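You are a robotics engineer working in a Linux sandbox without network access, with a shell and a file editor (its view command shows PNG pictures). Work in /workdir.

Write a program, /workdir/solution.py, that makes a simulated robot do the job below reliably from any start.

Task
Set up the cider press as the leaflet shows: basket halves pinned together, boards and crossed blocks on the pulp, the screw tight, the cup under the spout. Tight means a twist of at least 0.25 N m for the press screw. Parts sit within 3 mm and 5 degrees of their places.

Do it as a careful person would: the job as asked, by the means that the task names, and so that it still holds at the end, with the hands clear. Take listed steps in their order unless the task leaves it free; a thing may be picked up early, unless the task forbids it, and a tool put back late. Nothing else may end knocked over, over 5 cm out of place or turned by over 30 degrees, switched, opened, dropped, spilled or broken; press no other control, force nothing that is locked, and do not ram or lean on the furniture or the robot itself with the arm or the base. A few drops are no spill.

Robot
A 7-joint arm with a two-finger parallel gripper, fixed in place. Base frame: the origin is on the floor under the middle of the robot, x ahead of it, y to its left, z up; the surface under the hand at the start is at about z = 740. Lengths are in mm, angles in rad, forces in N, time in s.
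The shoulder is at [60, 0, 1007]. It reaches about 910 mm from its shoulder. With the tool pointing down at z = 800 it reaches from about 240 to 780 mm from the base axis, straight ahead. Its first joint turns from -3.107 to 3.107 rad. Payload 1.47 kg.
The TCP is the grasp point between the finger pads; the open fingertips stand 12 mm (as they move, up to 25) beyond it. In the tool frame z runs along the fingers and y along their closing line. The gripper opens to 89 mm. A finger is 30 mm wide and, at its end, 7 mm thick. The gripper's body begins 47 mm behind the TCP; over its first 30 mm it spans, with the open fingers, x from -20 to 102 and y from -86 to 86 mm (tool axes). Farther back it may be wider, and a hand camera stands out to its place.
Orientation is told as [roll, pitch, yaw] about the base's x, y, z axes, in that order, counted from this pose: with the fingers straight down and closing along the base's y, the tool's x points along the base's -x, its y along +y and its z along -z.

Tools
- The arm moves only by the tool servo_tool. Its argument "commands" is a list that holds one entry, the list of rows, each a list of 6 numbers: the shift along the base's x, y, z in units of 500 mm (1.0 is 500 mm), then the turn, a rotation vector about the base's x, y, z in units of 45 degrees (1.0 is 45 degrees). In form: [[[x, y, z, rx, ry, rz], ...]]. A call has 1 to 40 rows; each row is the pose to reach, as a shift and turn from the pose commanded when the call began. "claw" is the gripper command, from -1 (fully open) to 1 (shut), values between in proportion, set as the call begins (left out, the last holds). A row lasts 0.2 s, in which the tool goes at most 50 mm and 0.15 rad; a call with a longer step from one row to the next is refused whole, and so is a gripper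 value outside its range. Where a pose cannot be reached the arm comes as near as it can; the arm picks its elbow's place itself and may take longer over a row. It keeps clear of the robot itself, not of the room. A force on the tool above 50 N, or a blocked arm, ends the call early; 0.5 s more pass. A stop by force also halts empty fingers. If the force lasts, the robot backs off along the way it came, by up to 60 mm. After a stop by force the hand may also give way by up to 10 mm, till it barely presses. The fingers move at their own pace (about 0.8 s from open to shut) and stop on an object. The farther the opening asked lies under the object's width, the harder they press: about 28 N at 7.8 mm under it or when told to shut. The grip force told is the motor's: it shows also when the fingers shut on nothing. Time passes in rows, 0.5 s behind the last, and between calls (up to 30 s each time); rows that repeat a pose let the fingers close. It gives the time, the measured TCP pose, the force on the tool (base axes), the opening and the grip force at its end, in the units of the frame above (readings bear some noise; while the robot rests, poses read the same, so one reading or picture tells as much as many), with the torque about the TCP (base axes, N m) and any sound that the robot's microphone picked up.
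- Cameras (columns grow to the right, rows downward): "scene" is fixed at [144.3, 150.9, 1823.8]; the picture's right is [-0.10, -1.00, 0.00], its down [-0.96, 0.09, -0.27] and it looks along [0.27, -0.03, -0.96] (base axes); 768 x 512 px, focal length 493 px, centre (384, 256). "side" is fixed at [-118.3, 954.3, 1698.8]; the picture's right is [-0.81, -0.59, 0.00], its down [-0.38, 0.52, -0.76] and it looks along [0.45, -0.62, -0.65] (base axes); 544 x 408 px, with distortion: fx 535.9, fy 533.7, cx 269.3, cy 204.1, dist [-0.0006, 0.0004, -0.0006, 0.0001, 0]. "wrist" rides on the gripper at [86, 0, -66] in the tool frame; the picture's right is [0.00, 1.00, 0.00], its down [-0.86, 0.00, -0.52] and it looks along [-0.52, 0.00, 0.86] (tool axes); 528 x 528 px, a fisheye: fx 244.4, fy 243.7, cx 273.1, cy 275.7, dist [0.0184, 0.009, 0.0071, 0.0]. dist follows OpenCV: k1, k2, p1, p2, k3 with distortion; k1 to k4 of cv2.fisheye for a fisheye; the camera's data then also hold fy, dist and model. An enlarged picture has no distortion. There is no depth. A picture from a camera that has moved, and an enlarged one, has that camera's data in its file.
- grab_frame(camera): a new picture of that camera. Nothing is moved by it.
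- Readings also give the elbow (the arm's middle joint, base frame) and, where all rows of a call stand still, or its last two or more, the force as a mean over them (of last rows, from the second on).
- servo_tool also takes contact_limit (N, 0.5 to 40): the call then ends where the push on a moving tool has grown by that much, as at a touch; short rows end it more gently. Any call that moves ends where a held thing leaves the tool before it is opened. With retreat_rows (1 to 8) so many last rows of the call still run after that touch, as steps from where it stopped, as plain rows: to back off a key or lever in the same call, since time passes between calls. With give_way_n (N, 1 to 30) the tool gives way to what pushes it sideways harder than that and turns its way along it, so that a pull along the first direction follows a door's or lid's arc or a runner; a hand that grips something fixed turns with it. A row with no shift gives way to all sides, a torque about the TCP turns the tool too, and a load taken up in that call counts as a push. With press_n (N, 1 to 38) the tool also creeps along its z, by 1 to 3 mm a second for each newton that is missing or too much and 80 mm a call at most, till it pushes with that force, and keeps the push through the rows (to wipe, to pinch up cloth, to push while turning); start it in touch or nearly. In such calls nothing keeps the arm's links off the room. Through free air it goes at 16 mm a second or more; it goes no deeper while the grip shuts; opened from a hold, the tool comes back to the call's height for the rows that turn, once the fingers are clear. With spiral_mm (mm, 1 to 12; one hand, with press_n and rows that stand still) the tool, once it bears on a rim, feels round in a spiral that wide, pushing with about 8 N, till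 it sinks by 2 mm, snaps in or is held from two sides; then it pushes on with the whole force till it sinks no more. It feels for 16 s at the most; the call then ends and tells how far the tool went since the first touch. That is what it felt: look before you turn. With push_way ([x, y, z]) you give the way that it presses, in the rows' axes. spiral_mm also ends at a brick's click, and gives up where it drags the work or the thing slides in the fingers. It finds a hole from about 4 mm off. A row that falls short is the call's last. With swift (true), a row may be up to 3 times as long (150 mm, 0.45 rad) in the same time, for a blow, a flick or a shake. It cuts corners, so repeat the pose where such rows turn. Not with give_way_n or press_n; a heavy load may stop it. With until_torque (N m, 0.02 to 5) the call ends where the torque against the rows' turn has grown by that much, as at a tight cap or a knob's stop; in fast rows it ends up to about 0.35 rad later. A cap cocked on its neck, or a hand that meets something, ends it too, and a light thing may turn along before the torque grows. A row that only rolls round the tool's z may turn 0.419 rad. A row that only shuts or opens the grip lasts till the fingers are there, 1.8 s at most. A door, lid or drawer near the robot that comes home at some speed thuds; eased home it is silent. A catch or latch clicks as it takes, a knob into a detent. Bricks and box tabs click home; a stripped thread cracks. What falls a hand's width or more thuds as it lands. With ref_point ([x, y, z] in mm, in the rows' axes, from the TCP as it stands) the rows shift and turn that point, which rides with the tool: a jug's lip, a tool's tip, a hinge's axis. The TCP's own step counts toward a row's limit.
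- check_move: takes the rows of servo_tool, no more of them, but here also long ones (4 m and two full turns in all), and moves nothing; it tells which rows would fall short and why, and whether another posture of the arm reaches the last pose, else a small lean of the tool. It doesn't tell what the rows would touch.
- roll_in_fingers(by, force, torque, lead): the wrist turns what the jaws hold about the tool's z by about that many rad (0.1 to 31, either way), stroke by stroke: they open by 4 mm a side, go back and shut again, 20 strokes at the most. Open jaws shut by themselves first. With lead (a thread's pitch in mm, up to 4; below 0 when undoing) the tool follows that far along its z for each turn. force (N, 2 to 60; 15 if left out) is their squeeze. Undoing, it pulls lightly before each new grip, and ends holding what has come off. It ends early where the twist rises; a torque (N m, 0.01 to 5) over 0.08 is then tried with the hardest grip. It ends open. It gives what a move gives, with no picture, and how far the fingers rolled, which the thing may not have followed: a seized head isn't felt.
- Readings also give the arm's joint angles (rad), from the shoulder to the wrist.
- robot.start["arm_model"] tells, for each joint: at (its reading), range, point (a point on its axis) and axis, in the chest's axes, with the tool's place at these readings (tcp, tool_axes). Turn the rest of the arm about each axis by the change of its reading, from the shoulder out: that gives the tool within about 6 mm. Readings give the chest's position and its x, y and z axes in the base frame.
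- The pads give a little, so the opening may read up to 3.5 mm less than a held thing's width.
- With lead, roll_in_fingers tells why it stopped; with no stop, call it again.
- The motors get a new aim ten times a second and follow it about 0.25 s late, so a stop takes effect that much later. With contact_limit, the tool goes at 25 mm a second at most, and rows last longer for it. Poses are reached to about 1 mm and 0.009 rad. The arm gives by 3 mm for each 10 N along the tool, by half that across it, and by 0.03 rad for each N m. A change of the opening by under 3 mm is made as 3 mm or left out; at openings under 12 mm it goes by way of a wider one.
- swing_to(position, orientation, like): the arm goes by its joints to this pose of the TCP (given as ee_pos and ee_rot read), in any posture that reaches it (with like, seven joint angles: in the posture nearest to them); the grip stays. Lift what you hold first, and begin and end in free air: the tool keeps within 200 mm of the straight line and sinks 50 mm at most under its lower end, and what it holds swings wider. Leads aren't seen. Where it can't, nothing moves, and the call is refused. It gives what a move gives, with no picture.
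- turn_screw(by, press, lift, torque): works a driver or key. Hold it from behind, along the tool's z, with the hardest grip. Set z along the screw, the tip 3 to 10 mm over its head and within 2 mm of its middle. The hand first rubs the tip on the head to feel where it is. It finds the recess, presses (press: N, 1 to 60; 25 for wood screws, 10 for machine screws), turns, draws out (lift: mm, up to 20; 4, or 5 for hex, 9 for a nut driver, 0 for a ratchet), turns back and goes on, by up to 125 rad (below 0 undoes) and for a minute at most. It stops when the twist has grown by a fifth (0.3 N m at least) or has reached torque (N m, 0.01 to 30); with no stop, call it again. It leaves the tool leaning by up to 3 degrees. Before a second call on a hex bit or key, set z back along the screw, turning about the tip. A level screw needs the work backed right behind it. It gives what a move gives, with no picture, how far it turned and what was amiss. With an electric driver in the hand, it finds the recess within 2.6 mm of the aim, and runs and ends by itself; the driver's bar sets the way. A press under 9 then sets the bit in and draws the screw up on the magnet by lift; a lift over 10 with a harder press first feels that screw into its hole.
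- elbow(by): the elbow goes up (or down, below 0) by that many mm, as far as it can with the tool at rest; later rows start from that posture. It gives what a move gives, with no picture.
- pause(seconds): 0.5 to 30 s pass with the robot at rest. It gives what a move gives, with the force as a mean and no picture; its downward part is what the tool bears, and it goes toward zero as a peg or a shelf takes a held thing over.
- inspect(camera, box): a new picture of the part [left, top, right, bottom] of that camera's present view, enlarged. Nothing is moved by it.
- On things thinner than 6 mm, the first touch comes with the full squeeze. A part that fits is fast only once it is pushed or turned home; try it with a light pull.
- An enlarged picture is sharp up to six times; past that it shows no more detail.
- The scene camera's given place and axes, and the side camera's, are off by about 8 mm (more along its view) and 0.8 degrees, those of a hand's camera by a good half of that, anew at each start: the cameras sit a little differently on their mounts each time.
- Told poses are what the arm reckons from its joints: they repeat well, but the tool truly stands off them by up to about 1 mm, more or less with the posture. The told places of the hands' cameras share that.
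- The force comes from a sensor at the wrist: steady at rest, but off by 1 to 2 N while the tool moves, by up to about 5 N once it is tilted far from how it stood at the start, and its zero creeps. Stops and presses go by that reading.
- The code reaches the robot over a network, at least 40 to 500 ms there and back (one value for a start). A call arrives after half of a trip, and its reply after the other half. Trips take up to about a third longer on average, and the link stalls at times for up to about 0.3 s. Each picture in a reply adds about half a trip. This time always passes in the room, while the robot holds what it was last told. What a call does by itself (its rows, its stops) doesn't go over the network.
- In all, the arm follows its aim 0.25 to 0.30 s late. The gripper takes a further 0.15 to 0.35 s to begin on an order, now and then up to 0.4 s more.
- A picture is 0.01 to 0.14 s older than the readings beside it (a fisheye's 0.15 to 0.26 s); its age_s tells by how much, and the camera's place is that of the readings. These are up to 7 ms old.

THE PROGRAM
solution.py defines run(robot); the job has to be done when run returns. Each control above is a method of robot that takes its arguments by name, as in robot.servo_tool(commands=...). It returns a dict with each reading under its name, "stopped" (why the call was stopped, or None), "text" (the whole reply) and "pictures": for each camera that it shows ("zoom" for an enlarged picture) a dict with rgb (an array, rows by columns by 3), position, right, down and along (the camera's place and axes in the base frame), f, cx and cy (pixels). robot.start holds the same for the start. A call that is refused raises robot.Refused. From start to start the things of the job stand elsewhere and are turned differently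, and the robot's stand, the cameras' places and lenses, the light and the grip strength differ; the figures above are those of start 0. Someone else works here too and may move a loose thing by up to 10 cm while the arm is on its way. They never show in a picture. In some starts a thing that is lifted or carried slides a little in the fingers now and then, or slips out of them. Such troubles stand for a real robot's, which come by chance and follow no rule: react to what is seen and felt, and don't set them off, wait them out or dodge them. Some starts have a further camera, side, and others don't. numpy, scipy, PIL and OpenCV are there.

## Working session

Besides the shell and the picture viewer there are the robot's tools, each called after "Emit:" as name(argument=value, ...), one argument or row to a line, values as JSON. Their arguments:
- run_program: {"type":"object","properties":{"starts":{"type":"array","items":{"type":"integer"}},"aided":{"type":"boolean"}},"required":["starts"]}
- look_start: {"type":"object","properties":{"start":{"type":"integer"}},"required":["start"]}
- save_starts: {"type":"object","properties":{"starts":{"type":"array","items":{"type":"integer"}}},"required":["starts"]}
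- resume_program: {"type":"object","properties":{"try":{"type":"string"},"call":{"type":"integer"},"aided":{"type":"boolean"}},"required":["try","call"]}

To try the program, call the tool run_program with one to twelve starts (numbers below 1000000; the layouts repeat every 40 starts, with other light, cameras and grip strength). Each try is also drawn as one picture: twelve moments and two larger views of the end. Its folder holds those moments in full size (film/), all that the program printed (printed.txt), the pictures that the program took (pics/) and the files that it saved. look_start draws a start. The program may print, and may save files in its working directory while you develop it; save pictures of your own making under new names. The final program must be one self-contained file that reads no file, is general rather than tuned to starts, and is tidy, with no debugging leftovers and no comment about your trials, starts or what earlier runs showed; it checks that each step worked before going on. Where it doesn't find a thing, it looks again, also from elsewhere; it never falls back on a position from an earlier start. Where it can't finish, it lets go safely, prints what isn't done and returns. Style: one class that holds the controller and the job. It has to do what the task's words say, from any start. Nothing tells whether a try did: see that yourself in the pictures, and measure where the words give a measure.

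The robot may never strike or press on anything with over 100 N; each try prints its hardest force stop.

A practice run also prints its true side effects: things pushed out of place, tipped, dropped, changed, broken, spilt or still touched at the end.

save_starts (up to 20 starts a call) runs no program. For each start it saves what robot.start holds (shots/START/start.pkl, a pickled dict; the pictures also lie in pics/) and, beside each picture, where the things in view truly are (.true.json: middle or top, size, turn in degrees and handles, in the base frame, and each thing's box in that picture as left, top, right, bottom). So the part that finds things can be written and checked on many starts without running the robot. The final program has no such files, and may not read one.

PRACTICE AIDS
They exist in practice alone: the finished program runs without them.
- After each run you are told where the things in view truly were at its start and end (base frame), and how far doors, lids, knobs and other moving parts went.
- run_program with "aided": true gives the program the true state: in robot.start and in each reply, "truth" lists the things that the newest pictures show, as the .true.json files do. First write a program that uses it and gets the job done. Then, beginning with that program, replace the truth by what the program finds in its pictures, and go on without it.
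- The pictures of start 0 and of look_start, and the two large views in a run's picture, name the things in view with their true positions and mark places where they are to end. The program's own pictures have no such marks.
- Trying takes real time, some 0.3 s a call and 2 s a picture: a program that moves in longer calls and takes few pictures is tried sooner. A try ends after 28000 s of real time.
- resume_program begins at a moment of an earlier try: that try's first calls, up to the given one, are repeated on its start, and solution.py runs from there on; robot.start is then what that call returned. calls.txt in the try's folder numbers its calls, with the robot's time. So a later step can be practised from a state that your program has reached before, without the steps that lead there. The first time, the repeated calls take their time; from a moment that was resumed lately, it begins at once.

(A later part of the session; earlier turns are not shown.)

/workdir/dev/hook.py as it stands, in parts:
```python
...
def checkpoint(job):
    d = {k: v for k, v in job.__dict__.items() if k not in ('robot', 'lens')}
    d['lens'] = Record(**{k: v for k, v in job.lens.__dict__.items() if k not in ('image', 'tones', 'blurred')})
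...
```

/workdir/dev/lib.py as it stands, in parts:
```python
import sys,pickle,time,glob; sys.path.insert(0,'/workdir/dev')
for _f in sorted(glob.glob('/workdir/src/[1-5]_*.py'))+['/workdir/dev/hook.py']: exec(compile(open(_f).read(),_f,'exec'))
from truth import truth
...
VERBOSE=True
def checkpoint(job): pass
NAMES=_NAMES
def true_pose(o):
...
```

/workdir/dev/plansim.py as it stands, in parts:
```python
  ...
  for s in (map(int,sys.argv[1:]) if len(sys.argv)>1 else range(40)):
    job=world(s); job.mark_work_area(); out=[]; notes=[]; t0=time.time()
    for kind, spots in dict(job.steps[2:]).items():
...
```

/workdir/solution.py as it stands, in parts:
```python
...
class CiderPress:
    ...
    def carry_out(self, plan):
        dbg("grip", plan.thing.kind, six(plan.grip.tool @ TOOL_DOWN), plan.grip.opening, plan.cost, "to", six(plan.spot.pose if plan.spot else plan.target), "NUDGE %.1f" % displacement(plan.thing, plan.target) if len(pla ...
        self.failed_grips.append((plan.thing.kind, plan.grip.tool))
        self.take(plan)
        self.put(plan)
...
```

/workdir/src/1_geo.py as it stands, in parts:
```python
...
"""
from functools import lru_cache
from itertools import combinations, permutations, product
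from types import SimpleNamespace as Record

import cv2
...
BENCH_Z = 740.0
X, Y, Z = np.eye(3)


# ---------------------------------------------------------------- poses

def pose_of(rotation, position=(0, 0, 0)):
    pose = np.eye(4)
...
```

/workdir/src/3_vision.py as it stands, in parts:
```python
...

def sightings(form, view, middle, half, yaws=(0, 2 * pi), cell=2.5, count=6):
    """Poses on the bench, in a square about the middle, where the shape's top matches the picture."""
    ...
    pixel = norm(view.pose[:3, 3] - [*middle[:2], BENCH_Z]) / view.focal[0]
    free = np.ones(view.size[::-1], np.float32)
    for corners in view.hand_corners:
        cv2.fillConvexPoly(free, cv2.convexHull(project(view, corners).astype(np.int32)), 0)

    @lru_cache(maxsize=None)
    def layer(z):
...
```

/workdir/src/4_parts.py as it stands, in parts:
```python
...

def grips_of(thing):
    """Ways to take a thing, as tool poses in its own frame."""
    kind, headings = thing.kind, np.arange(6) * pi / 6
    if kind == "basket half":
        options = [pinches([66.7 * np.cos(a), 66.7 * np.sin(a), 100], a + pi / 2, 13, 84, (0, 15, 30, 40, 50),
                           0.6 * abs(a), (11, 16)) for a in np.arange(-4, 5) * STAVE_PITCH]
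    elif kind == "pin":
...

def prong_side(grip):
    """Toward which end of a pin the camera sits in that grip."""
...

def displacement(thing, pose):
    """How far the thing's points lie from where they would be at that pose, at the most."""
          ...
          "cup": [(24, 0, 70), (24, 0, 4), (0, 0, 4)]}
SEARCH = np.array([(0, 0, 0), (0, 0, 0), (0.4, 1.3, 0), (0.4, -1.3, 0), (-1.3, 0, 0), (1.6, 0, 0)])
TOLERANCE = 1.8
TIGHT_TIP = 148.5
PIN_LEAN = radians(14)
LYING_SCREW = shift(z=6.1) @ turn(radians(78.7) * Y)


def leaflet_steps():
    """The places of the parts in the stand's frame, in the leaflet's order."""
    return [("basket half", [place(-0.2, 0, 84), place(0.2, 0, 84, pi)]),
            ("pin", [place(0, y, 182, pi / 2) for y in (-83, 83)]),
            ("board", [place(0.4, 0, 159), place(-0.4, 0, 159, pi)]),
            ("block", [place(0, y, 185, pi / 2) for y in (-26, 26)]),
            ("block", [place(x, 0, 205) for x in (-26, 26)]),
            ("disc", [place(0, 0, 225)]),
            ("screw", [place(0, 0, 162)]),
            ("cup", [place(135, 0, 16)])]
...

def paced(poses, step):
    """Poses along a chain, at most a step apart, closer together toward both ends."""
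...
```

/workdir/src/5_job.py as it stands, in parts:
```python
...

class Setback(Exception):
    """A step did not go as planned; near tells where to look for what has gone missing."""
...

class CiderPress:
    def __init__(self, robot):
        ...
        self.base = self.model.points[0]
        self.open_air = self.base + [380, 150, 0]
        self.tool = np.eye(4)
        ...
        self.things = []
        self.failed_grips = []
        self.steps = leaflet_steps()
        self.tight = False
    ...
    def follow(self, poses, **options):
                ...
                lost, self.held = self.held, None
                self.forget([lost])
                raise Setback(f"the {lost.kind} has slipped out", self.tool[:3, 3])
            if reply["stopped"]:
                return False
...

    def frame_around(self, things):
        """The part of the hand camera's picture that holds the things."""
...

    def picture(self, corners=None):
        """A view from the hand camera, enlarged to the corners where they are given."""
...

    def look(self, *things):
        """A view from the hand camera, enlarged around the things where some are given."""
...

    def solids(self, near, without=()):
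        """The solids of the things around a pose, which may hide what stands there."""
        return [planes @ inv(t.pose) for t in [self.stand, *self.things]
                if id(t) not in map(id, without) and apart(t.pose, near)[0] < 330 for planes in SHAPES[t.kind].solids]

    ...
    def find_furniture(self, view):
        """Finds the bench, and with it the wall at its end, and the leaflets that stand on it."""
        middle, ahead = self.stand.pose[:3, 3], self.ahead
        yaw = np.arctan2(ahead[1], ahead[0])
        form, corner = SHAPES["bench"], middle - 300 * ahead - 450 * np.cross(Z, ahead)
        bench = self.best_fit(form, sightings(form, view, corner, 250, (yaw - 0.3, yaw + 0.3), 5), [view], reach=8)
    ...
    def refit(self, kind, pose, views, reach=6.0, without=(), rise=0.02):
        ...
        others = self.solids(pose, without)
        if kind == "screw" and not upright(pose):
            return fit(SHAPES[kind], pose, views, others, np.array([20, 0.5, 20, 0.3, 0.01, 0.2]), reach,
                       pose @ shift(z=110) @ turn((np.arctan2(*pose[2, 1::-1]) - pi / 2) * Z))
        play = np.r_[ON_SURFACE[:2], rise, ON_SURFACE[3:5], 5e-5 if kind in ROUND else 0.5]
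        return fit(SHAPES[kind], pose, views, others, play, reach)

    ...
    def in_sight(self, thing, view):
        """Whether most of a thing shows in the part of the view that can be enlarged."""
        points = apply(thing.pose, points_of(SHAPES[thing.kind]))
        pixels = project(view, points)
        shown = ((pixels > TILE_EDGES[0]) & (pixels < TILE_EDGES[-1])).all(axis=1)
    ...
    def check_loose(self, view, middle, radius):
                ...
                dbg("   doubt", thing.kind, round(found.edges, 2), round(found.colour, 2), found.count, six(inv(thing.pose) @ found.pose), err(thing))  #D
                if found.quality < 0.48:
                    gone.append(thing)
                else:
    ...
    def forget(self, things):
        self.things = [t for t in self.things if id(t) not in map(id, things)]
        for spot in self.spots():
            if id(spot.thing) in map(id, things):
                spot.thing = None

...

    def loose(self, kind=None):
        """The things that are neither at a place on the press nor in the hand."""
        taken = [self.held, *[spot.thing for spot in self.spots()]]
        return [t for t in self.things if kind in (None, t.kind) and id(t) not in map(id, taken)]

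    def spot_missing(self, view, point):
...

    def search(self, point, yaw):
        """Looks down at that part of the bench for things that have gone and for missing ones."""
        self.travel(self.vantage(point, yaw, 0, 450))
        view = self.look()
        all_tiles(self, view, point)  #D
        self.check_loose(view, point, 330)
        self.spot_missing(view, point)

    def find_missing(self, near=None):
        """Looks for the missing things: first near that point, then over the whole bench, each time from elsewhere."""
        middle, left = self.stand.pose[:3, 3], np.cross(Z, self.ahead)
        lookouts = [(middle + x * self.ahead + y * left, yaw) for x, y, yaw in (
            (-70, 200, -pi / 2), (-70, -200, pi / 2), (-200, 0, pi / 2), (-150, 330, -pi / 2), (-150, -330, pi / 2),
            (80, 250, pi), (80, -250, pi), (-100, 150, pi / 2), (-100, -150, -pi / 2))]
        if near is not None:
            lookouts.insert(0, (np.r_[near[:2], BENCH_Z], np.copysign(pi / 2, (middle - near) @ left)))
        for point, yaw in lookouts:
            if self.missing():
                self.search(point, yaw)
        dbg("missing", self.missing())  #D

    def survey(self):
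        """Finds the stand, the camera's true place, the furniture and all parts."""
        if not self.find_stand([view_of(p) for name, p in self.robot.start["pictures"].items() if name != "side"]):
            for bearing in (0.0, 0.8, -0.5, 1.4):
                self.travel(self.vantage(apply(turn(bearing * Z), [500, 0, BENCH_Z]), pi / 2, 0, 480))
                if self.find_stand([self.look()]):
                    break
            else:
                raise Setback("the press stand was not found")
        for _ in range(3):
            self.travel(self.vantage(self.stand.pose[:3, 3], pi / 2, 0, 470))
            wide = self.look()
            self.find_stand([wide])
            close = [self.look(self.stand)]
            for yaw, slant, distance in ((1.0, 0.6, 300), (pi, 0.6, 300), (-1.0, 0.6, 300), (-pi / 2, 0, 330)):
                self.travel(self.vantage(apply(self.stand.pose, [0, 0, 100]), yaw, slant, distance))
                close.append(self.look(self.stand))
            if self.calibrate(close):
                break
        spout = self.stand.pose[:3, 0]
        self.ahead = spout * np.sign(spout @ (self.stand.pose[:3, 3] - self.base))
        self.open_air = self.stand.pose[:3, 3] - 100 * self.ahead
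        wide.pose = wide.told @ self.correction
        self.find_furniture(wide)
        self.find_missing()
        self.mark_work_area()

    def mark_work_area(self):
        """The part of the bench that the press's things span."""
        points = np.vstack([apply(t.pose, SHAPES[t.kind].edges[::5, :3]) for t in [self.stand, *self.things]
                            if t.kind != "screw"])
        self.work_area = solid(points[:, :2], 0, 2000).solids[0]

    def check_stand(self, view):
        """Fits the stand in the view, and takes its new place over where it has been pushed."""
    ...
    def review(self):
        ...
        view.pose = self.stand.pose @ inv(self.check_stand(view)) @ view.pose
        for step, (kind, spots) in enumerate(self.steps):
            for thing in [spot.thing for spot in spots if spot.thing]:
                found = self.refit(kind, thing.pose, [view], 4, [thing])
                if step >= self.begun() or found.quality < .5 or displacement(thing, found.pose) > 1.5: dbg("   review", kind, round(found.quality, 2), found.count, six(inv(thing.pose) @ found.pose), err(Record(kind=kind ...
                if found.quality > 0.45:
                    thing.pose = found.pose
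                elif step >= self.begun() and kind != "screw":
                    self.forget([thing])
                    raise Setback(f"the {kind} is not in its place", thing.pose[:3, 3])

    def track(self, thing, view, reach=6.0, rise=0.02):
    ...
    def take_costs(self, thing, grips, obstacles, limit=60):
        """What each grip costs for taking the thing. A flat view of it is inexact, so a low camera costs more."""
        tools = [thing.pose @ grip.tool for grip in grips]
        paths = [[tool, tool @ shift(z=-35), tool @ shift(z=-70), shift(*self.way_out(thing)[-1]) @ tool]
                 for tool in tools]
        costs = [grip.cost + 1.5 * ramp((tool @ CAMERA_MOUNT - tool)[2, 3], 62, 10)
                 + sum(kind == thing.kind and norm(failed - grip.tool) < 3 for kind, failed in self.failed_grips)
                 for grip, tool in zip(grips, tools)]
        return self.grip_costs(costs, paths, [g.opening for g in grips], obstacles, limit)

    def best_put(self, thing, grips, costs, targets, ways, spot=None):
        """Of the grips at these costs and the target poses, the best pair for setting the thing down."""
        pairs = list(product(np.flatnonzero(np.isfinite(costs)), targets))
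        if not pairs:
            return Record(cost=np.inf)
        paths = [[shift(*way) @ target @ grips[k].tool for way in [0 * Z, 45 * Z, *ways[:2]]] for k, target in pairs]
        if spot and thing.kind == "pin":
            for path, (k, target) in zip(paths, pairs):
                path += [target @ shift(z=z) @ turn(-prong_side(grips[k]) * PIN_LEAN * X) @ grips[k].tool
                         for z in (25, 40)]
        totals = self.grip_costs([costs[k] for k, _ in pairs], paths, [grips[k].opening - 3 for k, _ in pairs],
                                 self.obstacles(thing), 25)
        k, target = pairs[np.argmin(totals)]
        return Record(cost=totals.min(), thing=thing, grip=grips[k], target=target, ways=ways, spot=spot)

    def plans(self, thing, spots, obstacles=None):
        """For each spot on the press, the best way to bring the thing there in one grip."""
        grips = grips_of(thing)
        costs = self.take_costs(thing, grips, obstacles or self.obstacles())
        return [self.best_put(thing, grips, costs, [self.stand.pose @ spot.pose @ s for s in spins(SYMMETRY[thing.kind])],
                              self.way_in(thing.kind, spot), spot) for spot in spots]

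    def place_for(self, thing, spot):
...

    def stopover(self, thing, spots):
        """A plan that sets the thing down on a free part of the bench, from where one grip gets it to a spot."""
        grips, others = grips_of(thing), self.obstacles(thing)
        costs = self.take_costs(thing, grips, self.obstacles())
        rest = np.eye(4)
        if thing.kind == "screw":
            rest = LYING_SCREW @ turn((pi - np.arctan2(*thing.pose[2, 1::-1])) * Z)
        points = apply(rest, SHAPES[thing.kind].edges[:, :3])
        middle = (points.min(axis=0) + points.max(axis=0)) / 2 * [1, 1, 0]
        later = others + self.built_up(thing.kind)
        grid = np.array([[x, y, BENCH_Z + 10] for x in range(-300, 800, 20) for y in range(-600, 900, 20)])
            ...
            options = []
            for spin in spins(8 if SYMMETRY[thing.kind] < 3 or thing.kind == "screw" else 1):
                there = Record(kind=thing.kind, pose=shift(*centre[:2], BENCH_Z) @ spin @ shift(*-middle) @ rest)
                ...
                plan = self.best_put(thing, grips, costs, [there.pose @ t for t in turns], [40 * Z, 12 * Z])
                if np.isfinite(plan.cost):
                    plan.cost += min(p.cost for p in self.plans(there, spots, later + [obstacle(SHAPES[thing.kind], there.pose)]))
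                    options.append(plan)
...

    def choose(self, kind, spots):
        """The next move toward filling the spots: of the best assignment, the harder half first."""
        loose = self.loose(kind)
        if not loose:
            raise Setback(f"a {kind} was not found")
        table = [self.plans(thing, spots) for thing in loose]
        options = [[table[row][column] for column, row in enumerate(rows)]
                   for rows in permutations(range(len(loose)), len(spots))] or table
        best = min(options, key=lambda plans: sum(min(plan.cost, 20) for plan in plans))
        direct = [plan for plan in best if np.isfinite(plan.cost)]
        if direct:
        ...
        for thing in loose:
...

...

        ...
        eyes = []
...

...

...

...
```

```bash
cd /workdir/dev; export OMP_NUM_THREADS=1; cat > /tmp/e.py <<'EOF1'
import sys; sys.path.insert(0,'/workdir/dev')
from ed import *
# ---- vision
sub('3','''def sightings(form, view, middle''','''def uncovered(view, bodies=()):
    """A mask of the picture: 0 where the hand or one of the convex bodies (given by corners) shows, else 1."""
    free = np.ones(view.size[::-1], np.float32)
    for corners in [*view.hand_corners, *bodies]:
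        cv2.fillConvexPoly(free, cv2.convexHull(project(view, corners).astype(np.int32)), 0)
    return free


def edge_map(view):
    return norm(np.dstack([cv2.Sobel(blurred(view, 0.6), cv2.CV_32F, *d) / 8 for d in ((1, 0), (0, 1))]), axis=2)


def novelties(view, earlier, explained):
    """Points on the bench around which the view has edges that an earlier edge map from the same place lacks."""
    fresh = ramp(edge_map(view) - 1.2 * maximum_filter(earlier, 3), 0.08, 0.35)
    fresh *= cv2.erode(uncovered(view, explained), np.ones((7, 7)))
    steps = np.arange(-650, 650, 2.5)
    ground = np.dstack([*np.meshgrid(steps, steps), np.zeros((len(steps),) * 2)]) + [*view.pose[:2, 3], BENCH_Z + 8]
    pixels = project(view, ground)
    merit = cv2.GaussianBlur(sample(fresh, pixels) * in_picture(view, pixels), (0, 0), 9)
    peaks = (merit == maximum_filter(merit, 35)) & (merit > 0.02)
    dbg("   novel", np.sort(merit[peaks])[::-1][:6] * 100, *np.rint(ground[peaks][np.argsort(-merit[peaks])][:4, :2]))  #D
    return ground[peaks][np.argsort(-merit[peaks])]


def sightings(form, view, middle''')
sub('3','''    free = np.ones(view.size[::-1], np.float32)
    for corners in view.hand_corners:
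        cv2.fillConvexPoly(free, cv2.convexHull(project(view, corners).astype(np.int32)), 0)

    @lru''','''    free = uncovered(view)

    @lru''')
# ---- parts
sub('4','''    kind, headings = thing.kind, np.arange(6) * pi / 6
    if kind == "basket half":''','''    kind, headings = thing.kind, np.arange(6) * pi / 6
    if toppled(thing):
        options = [grips_around(thing.pose, *hold) for hold in HANDHOLDS[kind]]
    elif kind == "basket half":''')
sub('4','''def grips_of(thing):''','''def grips_around(pose, point, closing, width):
    """Grips from above and from the sides on one handhold of a thing that lies anyhow."""
    closing = pose[:3, :3] @ closing
    if abs(closing[2]) > 0.8:
        return []
    down = unit(closing[2] * closing - Z)
    frame = inv(pose) @ pose_of(np.c_[np.cross(closing, down), closing, down], apply(pose, point))
    return [Record(tool=frame @ turn(flip * Z) @ turn(lean * Y) @ shift(aside, 0, depth - fingertip(width)),
                   width=width, opening=min(width + 11, 88.5), cost=abs(lean) / 2 + (15 - depth + abs(aside)) / 8)
            for flip, lean, aside, depth in product((0, pi), radians(np.arange(-63, 64, 9)), (-9, 0, 9), (-2, 3, 9, 15))]


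def grips_of(thing):''')
sub('4','''def prong_side(grip):''','''def toppled(thing):
    return thing.pose[2, 2] < -0.5 if thing.kind == "screw" else not upright(thing.pose)


def prong_side(grip):''')
sub('4','''SEARCH = np.array([(0, 0, 0), (0, 0, 0), (0.4, 1.3, 0), (0.4, -1.3, 0), (-1.3, 0, 0), (1.6, 0, 0)])
''','''SEARCH = np.array([(0, 0, 0), (0, 0, 0), (0.4, 1.3, 0), (0.4, -1.3, 0), (-1.3, 0, 0), (1.6, 0, 0)])
# Where a toppled thing can be pinched (point, closing line, width), and the tilt from which it falls upright.
RADIALS = [turn(k * pi / 6 * Z)[:3, 0] for k in range(12)]
STAVES = [turn((k - 4.5) * STAVE_PITCH * Z)[:3, 0] for k in range(10)]
HANDHOLDS = {"basket half": [(67 * r + z * Z, r, 13) for r in STAVES for z in (8, 102)]
             + [(67 * r + 55 * Z, r, 10) for r in STAVES[::9]],
             "pin": [((x, 0, 21), Y, 26) for x in (-2, 2)],
             "board": [((30, y, 20), X, 14) for y in (-25, 0, 25)] + [((30, y, 6), X, 57) for y in (-14, 14)]
             + [((30, 0, 20), Y, 80)] + [((48 * r + 6 * Z), Z, 12) for r in STAVES[::3]],
             "block": [((0, 0, 10), Y, 84)] + [((0, y, 10), *side) for y in (-32, 0, 32) for side in ((X, 22), (Z, 20))],
             "disc": [hold for r in RADIALS[:6] for hold in ((3 * Z, r, 83), (13 * Z, r, 32))]
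             + [(33 * r + 3 * Z, Z, 6) for r in RADIALS],
             "cup": [(z * Z, r, 55) for r in RADIALS[:6] for z in (12, 26, 40)],
             "screw": [(z * Z, r, 11) for r in RADIALS[:6] for z in (20, 50, 72)]}
TIPPING = {"basket half": 20, "board": 75, "block": 20, "disc": 75, "cup": 40}
''')
sub('4','''def paced(poses, step):''','''def ways_to_rest(thing):
    """Poses over the origin in which a thing may be let go: as it is to lie, or nearer to that than it is."""
    if thing.kind == "screw":
        return [LYING_SCREW @ turn((pi - np.arctan2(*thing.pose[2, 1::-1])) * Z) @ spin
                for spin in spins(12 if toppled(thing) else 1)]
    ups = [up for up in directions(thing.kind) if up[2] > np.cos(radians(TIPPING[thing.kind] * toppled(thing) + 1))]
    if thing.kind in ("basket half", "cup") and thing.pose[2, 2] < 0.5 and (thing.pose[2, 2] < -0.5 or
                                                                             thing.kind != "cup" and thing.pose[2, 0] > 0):
        ups.append(-X)
    return [turn(-np.arctan2(up[1], up[0]) * Z).T @ resting(thing.kind, up) @ spin
            for up in ups for spin in spins(SYMMETRY[thing.kind])]


def settled(kind, pose):
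    """The pose, set level and onto the bench where it is nearly so. A block is the same upside down."""
    middle = shift(*MIDDLES[kind])
    if kind == "block" and pose[2, 2] < 0:
        pose = pose @ middle @ turn(pi * Y) @ inv(middle)
    if pose[2, 2] > np.cos(radians(3.5)):
        pose = shift(*apply(pose, MIDDLES[kind])) @ turn(np.arctan2(pose[1, 0], pose[0, 0]) * Z) @ inv(middle)
    lowest = apply(pose, SHAPES[kind].corners)[:, 2].min()
    return shift(z=(BENCH_Z - lowest) * (lowest < BENCH_Z + 2.5)) @ pose


def paced(poses, step):''')
# ---- job
sub('5','''        self.failed_grips = []
''','''        self.earlier = {}
        self.in_the_way = []
        self.failed_grips = []
''')
between('5','    def frame_around(self, things):','    def picture(self','''    def frame_around(self, points):
        """The part of the hand camera's picture that holds the points."""
        self.lens.pose = self.tool @ CAMERA_MOUNT @ self.correction
        pixels = project(self.lens, points)
        return np.clip([pixels.min(axis=0) - 14, pixels.max(axis=0) + 14], 95, 445).astype(int)

''')
between('5','    def look(self, *things):','    def solids(self','''    def look_at(self, points):
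        """A view from the hand camera, enlarged around the points."""
        corners = self.frame_around(points)
        return self.picture(corners if np.diff(corners, axis=0).min() > 25 else None)

    def look(self, *things):
        return self.look_at(np.vstack([extent(thing) for thing in things]))

    def close_ups(self, view, thing):
        """The enlarged tiles of the view just taken that show the thing."""
        first, last = np.searchsorted(TILE_EDGES[1:-1], self.frame_around(extent(thing)) + [[10], [-10]])
        cells = list(product(*map(range, first, last + 1)))
        for cell in cells:
            if cell not in view.tiles:
                view.tiles[cell] = self.picture([TILE_EDGES[list(cell)] - 2, TILE_EDGES[np.add(cell, 1)] + 2])
        return [view.tiles[cell] for cell in cells]

    def vantage(self, point, yaw, slant, distance):
        """A tool pose whose camera looks at the point; yaw counts from the point's bearing, slant from the plumb.

        Where the hand has no room there, it is moved toward the open air over the bench.
        """
        bearing = np.arctan2(*(point - self.base)[1::-1])
        camera = shift(*point) @ turn((bearing + yaw) * Z) @ turn(-slant * Y) @ TOOL_DOWN @ turn(pi / 2 * Z)
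        wanted = camera @ shift(z=-distance) @ inv(CAMERA_MOUNT)
        for share in np.linspace(0, 1, 11):
            tool = self.within_reach(shift(*share * (self.open_air + 430 * Z - wanted[:3, 3])) @ wanted)
            if self.room(self.inverse([tool])[0], 88, self.obstacles()).min() > 25:
                break
        return tool

''')
sub('4','''def displacement(thing, pose):''','''def extent(thing):
    return apply(thing.pose, points_of(SHAPES[thing.kind]))


def displacement(thing, pose):''')
sub('5','self.open_air = self.base + [380, 150, 0]','self.open_air = np.array([440, 150, BENCH_Z])')
sub('5','self.look()','self.picture()',0)
sub('5','''        points = apply(thing.pose, points_of(SHAPES[thing.kind]))
        pixels = project(view, points)''','''        points = extent(thing)
        pixels = project(view, points)''')
sub('5','''view = self.look(*[Record(kind="pin", pose=target @ shift(x, y, -8)) for x, y in oblong(-16, 16, -16, 16)])''',
 '''view = self.look_at(apply(target, list(product((-22, 22), (-34, 34), (-31, 22)))))''')
sub('5','''        if kind == "screw" and not upright(pose):
            return''','''        if kind == "screw" and abs(pose[2, 2]) < 0.6:
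            return''')
sub('5','''        play = np.r_[ON_SURFACE[:2], rise, ON_SURFACE[3:5], 5e-5 if kind in ROUND else 0.5]
''','''        tip = 5e-5 if pose[2, 2] > 0.999 else 0.05 * rise
        play = np.array([30, 30, rise, tip, tip, 5e-5 if kind in ROUND and abs(pose[2, 2]) > 0.99 else 0.5])
''')
between('5','    def search(self, point, yaw):','    def survey(self','''    def search(self, point, yaw):
        """Looks down at that part of the bench for things that have gone and for missing ones that stand upright."""
        self.travel(self.vantage(point, yaw, 0, 450))
        view = self.picture()
        self.check_loose(view, point, 330)
        self.spot_missing(view, point)
        return view

    def lookouts(self):
        """Points on the bench to look down at, each with the turn of the hand to do it in."""
        middle, left = self.stand.pose[:3, 3], np.cross(Z, self.ahead)
        return [(middle + x * self.ahead + y * left, yaw) for x, y, yaw in (
            (-70, 200, -pi / 2), (-70, -200, pi / 2), (-200, 0, pi / 2), (-150, 330, -pi / 2), (-150, -330, pi / 2),
            (80, 250, pi), (80, -250, pi), (-100, 150, pi / 2), (-100, -150, -pi / 2))]

    def remember(self, name, view):
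        """Keeps a view, to tell later what has changed."""
        self.earlier[name] = Record(tool=view.told @ inv(CAMERA_MOUNT), edges=edge_map(view),
                                    poses=[thing.pose for thing in self.things])

    def identify(self, kind, views, point):
        """The best fit for a thing of that kind that lies in any way on something at the point."""
        form, others, starts = SHAPES[kind], self.solids(shift(*point)), []
        bare = shape(form.edges, form.solids, form.shafts, form.skin[form.skin[:, 3] != NOT_WOOD], form.corners)
        for up in directions(kind):
            rest = shift(z=point[2] - BENCH_Z) @ resting(kind, up)
            starts += [pose @ rest for pose in sightings(moved(rest, bare), views[0], point, 45, cell=3, count=2)]
        fits = [fit(form, pose, views, others, ANYHOW, 9) for pose in starts]
        for count, reach in ((12, 9), (6, 6), (6, 3), (0, 0)):
            fits.sort(key=lambda found: (0.25 - found.quality) * np.sqrt(found.count))
            fits += [fit(form, found.pose, views, others, ANYHOW, reach) for found in fits[:count]]
        return next((found for found in fits if found.count > 60 and self.vacant(kind, found.pose)), Record(quality=0))

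    def examine(self, points):
        """Looks from several sides for missing things that may lie anyhow, on something at one of the points."""
        middle, views = max(points, key=lambda point: point[2]) + 15 * Z, []
        around = np.vstack([point + list(product((-85, 85), (-85, 85), (0, 40))) for point in points])
        for yaw, slant in ((pi / 2, 0), (1.0, 0.6), (-1.0, 0.6), (pi, 0.6), (2.1, 0.5), (-2.1, 0.5)):
            tool = self.vantage(middle, yaw, slant, 320)
            blocked = hidden(middle[None], (tool @ CAMERA_MOUNT)[:3, 3], self.solids(shift(*middle)))[0]
            if not views or len(views) < 4 and not blocked:
                self.travel(tool)
                views.append(self.look_at(around))
        for kind, point in product(self.missing(), points):
            if kind in self.missing():
                found = self.identify(kind, views, point)
                dbg("   identify", kind, len(views), np.rint(point - BENCH_Z * Z), found.quality, *([found.count, six(found.pose), err(Record(kind=kind, pose=found.pose))] if found.quality else []))  #D
                if found.quality > 0.55:
                    self.things.append(Record(kind=kind, pose=settled(kind, found.pose)))

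    def perches(self, ground, eye):
        """The points on the line from a point of the bench to the eye at which a thing could lie."""
        line = [ground + (eye - ground) * (BENCH_Z + z - ground[2]) / (eye - ground)[2] for z in (6, 30, 88, 165, 192, 215)]
        solids = self.solids(shift(*ground))
        return [point for point in line if point is line[0] or solids and depth_outside(point[None], solids)[0] < 25]

    def seek_change(self, earlier, seen):
        """Goes back to where an earlier view was taken, and examines what is new there and not among the seen points."""
        self.travel(earlier.tool)
        view = self.picture()
        self.check_loose(view, view.pose[:3, 3], 330)
        shifted = [t for t in self.things if min(displacement(t, pose) for pose in [np.eye(4), *earlier.poses]) > 2]
        for ground in novelties(view, earlier.edges, [extent(thing) for thing in shifted])[:4]:
            if self.missing() and all(norm(ground - point) > 40 for point in seen) and norm(ground - self.base) < 930:
                seen.append(ground)
                self.examine(self.perches(ground, view.pose[:3, 3]))

    def find_missing(self, near):
        """Looks for the missing things: near that point, where something has changed, and over the whole bench."""
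        if near is not None and self.missing():
            ground = np.r_[near[:2], BENCH_Z]
            self.search(ground, np.copysign(pi / 2, (self.stand.pose[:3, 3] - near) @ np.cross(Z, self.ahead)))
            if self.missing():
                self.examine(self.perches(ground, ground + Z))
        seen = []
        for earlier in self.earlier.values():
            if self.missing():
                self.seek_change(earlier, seen)
        for lookout in self.lookouts():
            if self.missing():
                self.search(*lookout)
        dbg("missing", self.missing())  #D

''')
sub('5','''            self.find_stand([wide])
            close =''','''            self.find_stand([wide])
            self.find_furniture(wide)
            close =''')
between('5','''        spout = self.stand.pose[:3, 0]
''','    def mark_work_area','''        wide.pose = wide.told @ self.correction
        self.find_furniture(wide)
        self.remember("press", wide)
        for number, lookout in enumerate(self.lookouts()):
            if number < 2 or self.missing():
                self.remember(number, self.search(*lookout))
        dbg("missing", self.missing())  #D
        self.mark_work_area()
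        self.in_the_way = [t for t in self.things if t.kind in dict(self.steps[2:]) and self.walled_in(t)]

''')
sub('5','''        middle, ahead = self.stand.pose[:3, 3], self.ahead
        yaw = np.arctan2(ahead[1], ahead[0])
''','''        middle, spout = self.stand.pose[:3, 3], self.stand.pose[:3, 0]
        self.ahead = ahead = spout * np.sign(spout @ (middle - self.base))
        self.open_air = middle - 100 * ahead
        del self.furniture[2:]
        yaw = np.arctan2(ahead[1], ahead[0])
''')
between('5','    def check_stand(self, view):','        for step, (kind, spots) in enumerate(self.steps):\n            for thing in [spot','''    def fit_stand(self, view):
        found = fit(SHAPES["stand"], self.stand.pose, [view], self.solids(self.stand.pose, [self.stand]), reach=5)
        dbg("   press", round(found.quality, 2), found.count, six(inv(self.stand.pose) @ found.pose))  #D
        return found

    def check_stand(self, view):
        """Where the view shows the stand, which has to be where it was thought to be."""
        found = self.fit_stand(view)
        if found.count > 120 and (found.quality < 0.4 or displacement(self.stand, found.pose) > 5):
            raise Setback("the press is not where it was")
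        return found.pose

    def follow_stand(self, wide):
        """Finds the stand again where it has been pushed, and moves what is on it along."""
        found = self.fit_stand(wide)
        if found.quality < 0.4 or displacement(self.stand, found.pose) > 4:
            starts = sightings(SHAPES["stand"], wide, self.stand.pose[:3, 3], 150, cell=4, count=2)
            found = self.best_fit(SHAPES["stand"], [self.stand.pose, *starts], [wide], reach=8)
            found = fit(SHAPES["stand"], found.pose, [self.look(Record(kind="stand", pose=found.pose))])
            if found.quality > 0.35 and displacement(self.stand, found.pose) > 3:
                change = found.pose @ inv(self.stand.pose)
                for thing in [self.stand, *self.placed()]:
                    thing.pose = change @ thing.pose

    def review(self):
        """Looks down on the press, and measures against the stand where each part on it lies."""
        self.set_opening(88)
        self.travel(self.vantage(self.stand.pose[:3, 3] - 20 * self.ahead, pi, 0, 450))
        wide = self.picture()
        self.follow_stand(wide)
        view = self.look(self.stand, *self.placed())
        view.pose = self.stand.pose @ inv(self.check_stand(view)) @ view.pose
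''')
sub('5','''                if found.quality > 0.45:
                    thing.pose = found.pose
                elif step >= self.begun() and kind != "screw":
                    self.forget([thing])
                    raise Setback(f"the {kind} is not in its place", thing.pose[:3, 3])
''','''                if found.quality > 0.45 and found.count > 40:
                    thing.pose = found.pose
                elif found.count > 40 and step >= self.begun() and kind != "screw":
                    self.forget([thing])
                    raise Setback(f"the {kind} is not in its place", thing.pose[:3, 3])
        if not self.missing():
            self.remember("press", wide)
''')
sub('5','''    def loose(self, kind=None):
        """The things that are neither at a place on the press nor in the hand."""
        taken = [self.held, *[spot.thing for spot in self.spots()]]
        return [t for t in self.things if kind in (None, t.kind) and id(t) not in map(id, taken)]
''','''    def placed(self):
        return [spot.thing for spot in self.spots() if spot.thing]

    def loose(self, kind=None):
        """The things that are neither at a place on the press nor in the hand."""
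        return [t for t in self.things if kind in (None, t.kind) and t not in [self.held, *self.placed()]]
''')
sub('5','''        self.things = [t for t in self.things if id(t) not in map(id, things)]
        for spot in self.spots():
            if id(spot.thing) in map(id, things):
''','''        self.things = [t for t in self.things if t not in things]
        for spot in self.spots():
            if spot.thing in things:
''')
sub('5','if id(t) not in map(id, without) and','if t not in without and')
sub('1','from types import SimpleNamespace as Record\n','')
sub('1','''

# ---------------------------------------------------------------- poses''','''

def Record(**fields):
    pass

# ---------------------------------------------------------------- poses''')
sub('1','''def Record(**fields):
    pass
''','''class Record:
    def __init__(self, **fields):
        self.__dict__.update(fields)

''')
sub('5','''raise Setback(f"the {lost.kind} has slipped out", self.tool[:3, 3])''','''raise Setback(f"the {lost.kind} has slipped out")''')
sub('5','''                if found.quality < 0.48:
                    gone''','''                if found.edges < 0.38 or found.quality < 0.48 and displacement(thing, found.pose) > 3:
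                    gone''')
EOF1
python3 /tmp/e.py; grep -n "Record" ../src/1_geo.py
```

```text
22:class Record:
```

```bash
cd /workdir/dev; export OMP_NUM_THREADS=1; cat > /tmp/e.py <<'EOF1'
import sys,re; sys.path.insert(0,'/workdir/dev')
from ed import *
sub('1','''class Record:
    def __init__(self, **fields):
        self.__dict__.update(fields)

''','''Setback = RuntimeError

''')
sub('1','''X, Y, Z = np.eye(3)


Setback = RuntimeError
''','''X, Y, Z = np.eye(3)
Setback = RuntimeError  # raised where a step does not go as planned
''')
sub('1','from itertools import combinations, permutations, product\n','from itertools import combinations, permutations, product\nfrom types import SimpleNamespace as Record\n')
between('5','class Setback(Exception):','class CiderPress','')
sub('4','''def extent(thing):''','''def among(thing, things):
    return any(thing is other for other in things)


def extent(thing):''')
sub('5','and t not in [self.held, *self.placed()]]','and not among(t, [self.held, *self.placed()])]')
sub('5','''        self.things = [t for t in self.things if t not in things]
        for spot in self.spots():
            if spot.thing in things:
                spot.thing = None
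''','''        self.things = [t for t in self.things if not among(t, things)]
        for thing in things:
            self.last_seen = thing.pose[:3, 3]
        for spot in self.spots():
            if among(spot.thing, things):
                spot.thing = None
''')
sub('5','if t not in without and','if not among(t, without) and')
sub('5','''                self.forget([lost])
''','''                self.forget([lost])
                self.last_seen = None
''')
sub('5','''        self.earlier = {}
''','''        self.earlier = {}
        self.last_seen = None
''')
s=open('/workdir/src/5_job.py').read()
s=re.sub(r'(raise Setback\(f?"[^"]*"), (was|thing\.pose)\[:3, 3\]\)',r'\1)',s); open('/workdir/src/5_job.py','w').write(s)
# ---- planning
between('5','    def best_put(self','    def plans(self','''    def best_put(self, thing, grips, costs, targets, ways, spot=None):
        """Of the grips at these costs and the target poses, the best pair for setting the thing down."""
        targets = np.array(targets)
        tools = targets @ np.array([grip.tool for grip in grips])[:, None]
        costs = costs[:, None] + 2 * np.arccos(np.clip(targets[:, 2, 2], -1, 1)) * (thing.kind != "screw")
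        costs[(tools[..., 2, :3] @ HAND_OUTLINE.T).min(axis=2) + tools[..., 2, 3] < BENCH_Z] = np.inf
        costs += flat_view(tools) * toppled(thing)
        pairs = np.transpose(np.unravel_index(np.argsort(costs, axis=None), costs.shape))
        pairs = pairs[:min(1500, np.isfinite(costs).sum())]
        if not len(pairs):
            return Record(cost=np.inf)
        paths = [[shift(*way) @ tools[k, n] for way in [0 * Z, 45 * Z, *ways[:2]]] for k, n in pairs]
        if spot and thing.kind == "pin":
            for path, (k, n) in zip(paths, pairs):
                path += [targets[n] @ shift(z=z) @ turn(-prong_side(grips[k]) * PIN_LEAN * X) @ grips[k].tool
                         for z in (25, 40)]
        totals = self.grip_costs(costs[tuple(pairs.T)], paths, [grips[k].opening - 3 for k, _ in pairs],
                                 self.obstacles(thing), 25)
        k, n = pairs[np.argmin(totals)]
        return Record(cost=totals.min(), thing=thing, grip=grips[k], target=targets[n], ways=ways, spot=spot)

''')
sub('5','''        """What each grip costs for taking the thing. A flat view of it is inexact, so a low camera costs more."""
''','''        """What each grip costs for taking the thing; one that has failed before costs more."""
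''')
sub('5','''grip.cost + 1.5 * ramp((tool @ CAMERA_MOUNT - tool)[2, 3], 62, 10)
''','''grip.cost + flat_view(tool)
''')
sub('5','''return self.grip_costs(costs, paths, [g.opening for g in grips], obstacles, limit)''','''return self.grip_costs(costs, paths, [g.opening for g in grips], obstacles, np.inf if toppled(thing) else limit)''')
sub('4','''def prong_side(grip):''','''def flat_view(tools):
    """The cost of a low camera, from which a thing's place is seen less exactly."""
    return 1.5 * ramp(tools[..., 2, :3] @ CAMERA_MOUNT[:3, 3], 62, 10)


def prong_side(grip):''')
sub('4','''TOLERANCE = 1.8''','''HAND_OUTLINE = hull(hand_shape(10).points).corners
TOLERANCE = 1.8''')
between('5','    def stopover(self','        later = others','''    def stopover(self, thing, spots):
        """A plan that sets the thing down on a free part of the bench, from where one grip gets it to a spot."""
        grips, others, rests = grips_of(thing), self.obstacles(thing), ways_to_rest(thing)
        costs = self.take_costs(thing, grips, self.obstacles())
        points = apply(rests[0], SHAPES[thing.kind].edges[:, :3])
        middle = (points.min(axis=0) + points.max(axis=0)) / 2 * [1, 1, 0]
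''')
between('5','''            for spin in spins(8 if SYMMETRY''','''                if np.isfinite(plan.cost):
                    plan.cost +=''','''            for spin in spins(8 if SYMMETRY[thing.kind] < 3 or thing.kind == "screw" or toppled(thing) else 1):
                site = shift(*centre[:2], BENCH_Z) @ spin @ shift(*-middle)
                there = Record(kind=thing.kind, pose=site @ rests[0])
                plan = self.best_put(thing, grips, costs, [site @ rest for rest in rests], [40 * Z, 12 * Z])
''')
between('5','    def choose(self','    def walled_in','''    def choose(self, kind, spots):
        """The next move toward filling the spots: of the best assignment, the harder half first.

        What has fallen on the press is cleared away first, and what has toppled is stood up; a pin needs no standing up.
        """
        loose = self.loose(kind)
        if len(loose) < len(spots):
            raise Setback(f"a {kind} was not found")
        loose = [t for t in loose if norm((t.pose - self.stand.pose)[:2, 3]) < 105] or loose
        for thing in loose:
            if toppled(thing) and kind != "pin" and np.isfinite((plan := self.stopover(thing, spots)).cost):
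                return plan
        table = [self.plans(thing, spots) for thing in loose]
        options = [[table[row][column] for column, row in enumerate(rows)]
                   for rows in permutations(range(len(loose)), len(spots))] or [[plan] for row in table for plan in row]
        best = min(options, key=lambda plans: sum(min(plan.cost, 20) for plan in plans))
        direct = [plan for plan in best if np.isfinite(plan.cost)]
        if direct:
            return max(direct, key=lambda plan: plan.cost)
        for thing in loose:
            if kind != "pin" and np.isfinite((plan := self.stopover(thing, spots)).cost):
                return plan
        raise Setback(f"no grip was found for the {kind}")

''')
sub('5','''        self.track(thing, view, 3)
        ways =''','''        self.track(thing, view, 6, 1.0 if toppled(thing) else 0.02)
        ways =''')
sub('5','''                self.check_stand(self.picture())
''','''                self.check_stand(self.picture())
''')
sub('5','''        self.line(shift(z=45) @ self.tool, 10)

    def release''','''        self.line(shift(z=45) @ self.tool if plan.spot else self.tool @ shift(z=-60), 10)

    def release''')
between('5','    def back_off(self):','    def begun(self):','''    def let_go(self):
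        """Lowers the held thing until it touches, and opens the hand."""
        thing = self.held
        self.carry([shift(z=BENCH_Z - 2 - extent(thing)[:, 2].min()) @ thing.pose], 5, 4)
        self.release(self.gap + 10)
        self.forget([thing])

    def back_off(self):
        """Frees the hand after a setback: puts what it holds back where it was taken, and draws back."""
        if self.held:
            try:
                self.carry([shift(z=20) @ self.held.pose], 8, 10)
                self.put(self.held.way_back)
                return
            except Setback:
                if self.held:
                    self.let_go()
        self.set_opening(min(88, max(self.opening, self.gap + 8 * (self.opening < 0))))
        self.line(self.tool @ shift(z=-35), 8, contact_limit=10)

''')
sub('5','''        checkpoint(self)  #D
''','''        checkpoint(self)  #D
        while self.in_the_way:
            thing = self.in_the_way.pop()
            if among(thing, self.things) and np.isfinite((plan := self.stopover(thing, dict(self.steps)[thing.kind])).cost):
                self.carry_out(plan)
''')
sub('5','''                if not spot.thing and displacement(thing, self.place_for(thing, spot)) < 12:''','''                if not spot.thing and displacement(thing, self.place_for(thing, spot)) < 12 and \\
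                        apart(thing.pose, self.place_for(thing, spot))[1] < 0.2 and thing.pose[2, 2] > 0.997:''')
between('5','    def assemble(self):','''def run(robot):''','''    def recover(self, again):
        """Gets the hand free and finds out anew where everything is; after another setback, in another order."""
        self.back_off()
        if self.work_area is not None:
            self.set_opening(88)
            self.find_missing(None if again else self.last_seen)
            self.review()

    def undone(self):
        """What the leaflet still asks for."""
        names = [kind for kind, spots in self.steps for spot in spots if not spot.thing]
        return names + ["tightening the screw"] * (not self.tight)

    def run(self):
        setbacks, trouble = Counter(), None
        while setbacks[len(self.undone())] < 6:
            try:
                if trouble:
                    self.recover(setbacks[len(self.undone())] % 2 == 0)
                if self.work_area is None:
                    self.survey()
                while self.next_step():
                    pass
                print("The cider press is set up.")
                return
            except (Setback, self.robot.Refused) as setback:
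                dbg("SETBACK", setback)  #D
                trouble = setback
                setbacks[len(self.undone())] += 2 if "not found" in str(trouble) else 1
        self.give_up(trouble)

    def give_up(self, trouble):
        for step in (self.back_off, lambda: self.travel(self.vantage(self.open_air, pi, 0, 480))):
            try:
                step()
            except (Setback, self.robot.Refused):
                pass
        print(f"Stopped, because {trouble}. Not done: {', '.join(self.undone())}.")


''')
sub('5','''        self.in_the_way = []
''','''        self.work_area = None
        self.in_the_way = []
''')
sub('1','from functools import','from collections import Counter\nfrom functools import')
sub('/workdir/dev/hook.py',"if k not in ('robot', 'lens')}","if k not in ('robot', 'lens', 'earlier')}; d['earlier'] = {}")
EOF1
python3 /tmp/e.py; ./build.sh dbg; sed -i 's/job=world(s); job.mark_work_area()/job=world(s); job.ahead=job.stand.pose[:3,0]*np.sign(job.stand.pose[:3,0]@(job.stand.pose[:3,3]-job.base)); job.open_air=job.stand.pose[:3,3]-100*job.ahead; job.mark_work_area()/' plansim.py; timeout 500 python3 plansim.py 0 1 2 27 32 39
```

```text
1872 solution.py
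0 0 0 10 10 0 0 0 0 blo3.2/15 15 0 scr5.1/80STAGE scr1.9/60 cup4.1/20 t12
1 15 15 pin3.9/30 0 0 0 0 0 15 15 0 scr1.1/0 0 t9
2 0 0 0 0 0 0 0 0 0 15 0 scr2.7/60 0 t8
27 30 30 pin4.4/40 PIN:XXX 0 BOA:XXX 15 15 blo3.9/30 blo7.6/0STAGE blo5.8/15 15 scr5.0/90STAGE scr1.6/40 0 t18 
   pin r=459 grips 36 reach 18 free 18 leans [0, 10, 20, 30, 40] put reach 4 [(20, {}), (20, {}), (10, {})] 
   board r=725 grips 98 reach 56 free 31 leans [0, 15, 30, 45] put reach 0 []
32 15 0 pin4.0/40 0 0 0 0 0 0 15 15 scr1.1/0 CUP:XXX t22 
   cup r=305 grips 132 reach 110 free 62 leans [0, 15, 20, 30] put reach 400 [(30, {'stand': -3}), (30, {'stand': -3}), (30, {'stand': -3})]
39 early-screw FAIL 0 0 0 0 0 0 0 0 15 15 0 SCR:XXX 0 t9 
   screw r=294 grips 64 reach 6 free 0 [(110, {'stand': -13, 'basket half': -12}), (100, {'stand': -13}), (90, {'col': -18, 'stand': -4}), (120, {'stand': -21, 'basket half': -13, 'board': -14, 'block': -15, 'disc': -14})]
```

```bash
cd /workdir; grep -h END runs/021_*/dbg.txt runs/022_*/dbg.txt; for d in runs/021_start4; do grep -c . $d/calls.txt; awk '{print $3}' $d/calls.txt | sed 's/(.*//' | sort | uniq -c | sort -rn | head -5; head -3 $d/calls.txt | cut -c1-200; done; df -h . | tail -1; free -g | head -2
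```

```text
372 END time 672.1 real 471 cpu 32
477 END time 915.0 real 693 cpu 40
401 END time 740.3 real 518 cpu 42
458 END time 1157.3 real 800 cpu 41
386 END time 882.8 real 601 cpu 33
463 END time 1071.8 real 726 cpu 42
434 END time 807.6 real 555 cpu 52
444 END time 917.7 real 652 cpu 38
418 END time 953.7 real 707 cpu 50
313 END time 609.8 real 503 cpu 30
317 END time 601.0 real 481 cpu 33
296 END time 595.6 real 453 cpu 29
311 END time 660.6 real 520 cpu 32
394 END time 727.9 real 583 cpu 38
458
    458 s
1 11.1 s servo_tool
2 14.1 s servo_tool
3 14.6 s grab_frame
/dev/vda        252G  6.5G   75G   8% /
               total        used        free      shared  buff/cache   available
Mem:               3           0           3           0           0           3
```

```bash
cd /workdir/dev; export OMP_NUM_THREADS=1; cat > /tmp/e.py <<'EOF1'
import sys,re; sys.path.insert(0,'/workdir/dev')
from ed import *
sub('5','''        self.failed_grips.append((plan.thing.kind, plan.grip.tool))
''','''        self.moves += 1
        if self.moves > 60:
            raise Setback("the parts have been moved too often")
        self.failed_grips.append((plan.thing.kind, plan.grip.tool))
''')
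sub('5','''        self.failed_grips = []
''','''        self.failed_grips = []
        self.moves = 0
''')
sub('/workdir/dev/lib.py','def checkpoint(job): pass','def checkpoint(job): pass\ndef cand(*a): pass')
EOF1
python3 /tmp/e.py; cat > inject.py <<'EOF1'

_travel = CiderPress.travel
_SETS = [['pin', 'disc', 'cup'], ['basket half', 'block', 'screw', 'disc'], ['pin', 'board', 'disc', 'block'], ['basket half', 'pin', 'cup']]
def _dropping(self, goal):
    if not hasattr(_D, 'drops'):
        seed = int(abs(self.robot.start['joint angles'][0]) * 1000 + abs(self.stand.pose[0, 3] if self.stand else 0) // 20); _D.rng = np.random.default_rng(seed); _D.drops = list(_SETS[seed % len(_SETS)]); dbg('DROPS', _D.drops)
    if self.held and self.held.kind in _D.drops and not toppled(self.held.way_back.__class__(kind=self.held.kind, pose=self.held.way_back.target)):
        lost = self.held; _D.drops.remove(lost.kind)
        rows = paced(self.route(goal)[0], 35); k = max(1, int(len(rows) * _D.rng.uniform(0.2, 0.45 if lost.kind == 'cup' else 0.75)))
        self.follow(rows[:k]); self.held = None; dbg('INJECT', lost.kind, np.rint(lost.pose[:3, 3] - BENCH_Z * Z))
        self.follow(rows[k:k + 3] + rows[k:k + 3][-1:] * 3, claw=float(np.clip(1 - (min(88, self.gap + 24) + 0.4) / 44.6, -1, 1)))
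        self.follow([self.tool] * 4, claw=1.0); self.forget([lost]); self.last_seen = None
        raise Setback('injected')
    _travel(self, goal)
CiderPress.travel = _dropping
EOF1
./build.sh dbg; cat inject.py >> ../solution.py
```

```text
1876 solution.py
```

Emit:
run_program(
  starts=[7,11],
  aided=true,
)

```text
start 7: the program ran to its end; ended at 467 s after 285 calls; force stops 0; side effects: none; picture: runs/023_start7/film.png
truly, at the start (base frame, mm): press stand middle [647.0, 56.0, 824.0], turned -88.0 degrees; basket half middle [743.0, 288.0, 795.0], turned 74.0 degrees; pressing board middle [607.0, 368.0, 753.0], turned -90.0 degrees; basket half middle [857.0, -223.0, 795.0], turned 99.0 degrees; pressing board middle [628.0, -327.0, 753.0], turned -178.0 degrees; pressing block middle [482.0, 239.0, 750.0], turned 47.0 degrees; pressing block middle [455.0, -44.0, 750.0], turned 8.0 degrees; pressing block middle [504.0, 305.0, 750.0], turned 87.0 degrees; pressing block middle [509.0, 414.0, 750.0], turned -13.0 degrees; thrust disc middle [540.0, -218.0, 749.0], turned 90.0 degrees; locking pin middle [431.0, -146.0, 782.0], turned -87.0 degrees; locking pin middle [434.0, -201.0, 782.0], turned -87.0 degrees; juice cup middle [611.0, 252.0, 766.0], turned -93.0 degrees; press screw middle [705.0, -94.0, 765.0], turned 124.0 degrees; pin rack middle [435.0, -211.0, 760.0], turned -87.0 degrees
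truly, at the end (base frame, mm): press stand middle [647.0, 56.0, 824.0], turned -88.0 degrees; basket half middle [714.0, 59.0, 879.0], turned -89.0 degrees; pressing board middle [607.0, 368.0, 753.0], turned -90.0 degrees; basket half middle [638.0, 56.0, 879.0], turned 92.0 degrees; pressing board middle [628.0, -327.0, 753.0], turned -178.0 degrees; pressing block middle [482.0, 239.0, 750.0], turned 47.0 degrees; pressing block middle [451.0, -44.0, 750.0], turned 7.0 degrees; pressing block middle [504.0, 305.0, 750.0], turned 87.0 degrees; pressing block middle [509.0, 414.0, 750.0], turned -13.0 degrees; thrust disc middle [540.0, -218.0, 749.0], turned 90.0 degrees; locking pin middle [477.0, -50.0, 757.0], turned -168.0 degrees; locking pin middle [673.0, 141.0, 924.0], turned -88.0 degrees; juice cup middle [611.0, 252.0, 766.0], turned -93.0 degrees; press screw middle [706.0, -93.0, 765.0], turned 66.0 degrees
Stopped, because no grip was found for the pin. Not done: pin, board, board, block, block, block, block, disc, screw, cup, tightening the screw.

start 11: the program ran to its end; ended at 1360 s after 659 calls; force stops 0; side effects: none; picture: runs/023_start11/film.png
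truly, at the start (base frame, mm): press stand middle [486.0, 71.0, 824.0], turned -90.0 degrees; basket half middle [595.0, 318.0, 795.0], turned -78.0 degrees; pressing board middle [429.0, 378.0, 753.0], turned -93.0 degrees; basket half middle [656.0, -265.0, 795.0], turned 7.0 degrees; pressing board middle [639.0, -137.0, 753.0], turned -158.0 degrees; pressing block middle [479.0, 259.0, 750.0], turned -174.0 degrees; pressing block middle [293.0, 137.0, 750.0], turned -33.0 degrees; pressing block middle [297.0, 269.0, 750.0], turned -78.0 degrees; pressing block middle [351.0, 382.0, 750.0], turned 159.0 degrees; thrust disc middle [429.0, -312.0, 749.0], turned 163.0 degrees; locking pin middle [320.0, -102.0, 782.0], turned -97.0 degrees; locking pin middle [313.0, -156.0, 782.0], turned -97.0 degrees; juice cup middle [390.0, 254.0, 766.0], turned -107.0 degrees; press screw middle [305.0, -343.0, 758.0], turned 139.0 degrees; pin rack middle [312.0, -166.0, 760.0], turned -97.0 degrees
truly, at the end (base frame, mm): press stand middle [486.0, 70.0, 824.0], turned -90.0 degrees; basket half middle [555.0, 70.0, 879.0], turned -89.0 degrees; pressing board middle [485.0, 69.0, 912.0], turned 90.0 degrees; basket half middle [479.0, 70.0, 879.0], turned 90.0 degrees; pressing board middle [547.0, 70.0, 912.0], turned -90.0 degrees; pressing block middle [490.0, 69.0, 955.0], turned 0.0 degrees; pressing block middle [542.0, 72.0, 955.0], turned 0.0 degrees; pressing block middle [516.0, 96.0, 935.0], turned -90.0 degrees; pressing block middle [517.0, 43.0, 935.0], turned 91.0 degrees; thrust disc middle [516.0, 70.0, 974.0], turned -66.0 degrees; locking pin middle [517.0, 152.0, 924.0], turned -89.0 degrees; locking pin middle [517.0, -13.0, 924.0], turned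 -90.0 degrees; juice cup middle [382.0, 71.0, 782.0], turned 14.0 degrees; press screw middle [516.0, 70.0, 950.0], turned -39.0 degrees; leaflet middle [768.0, 197.0, 873.0], turned -90.0 degrees; pin rack middle [308.0, -166.0, 760.0], turned -98.0 degrees
The cider press is set up.
```

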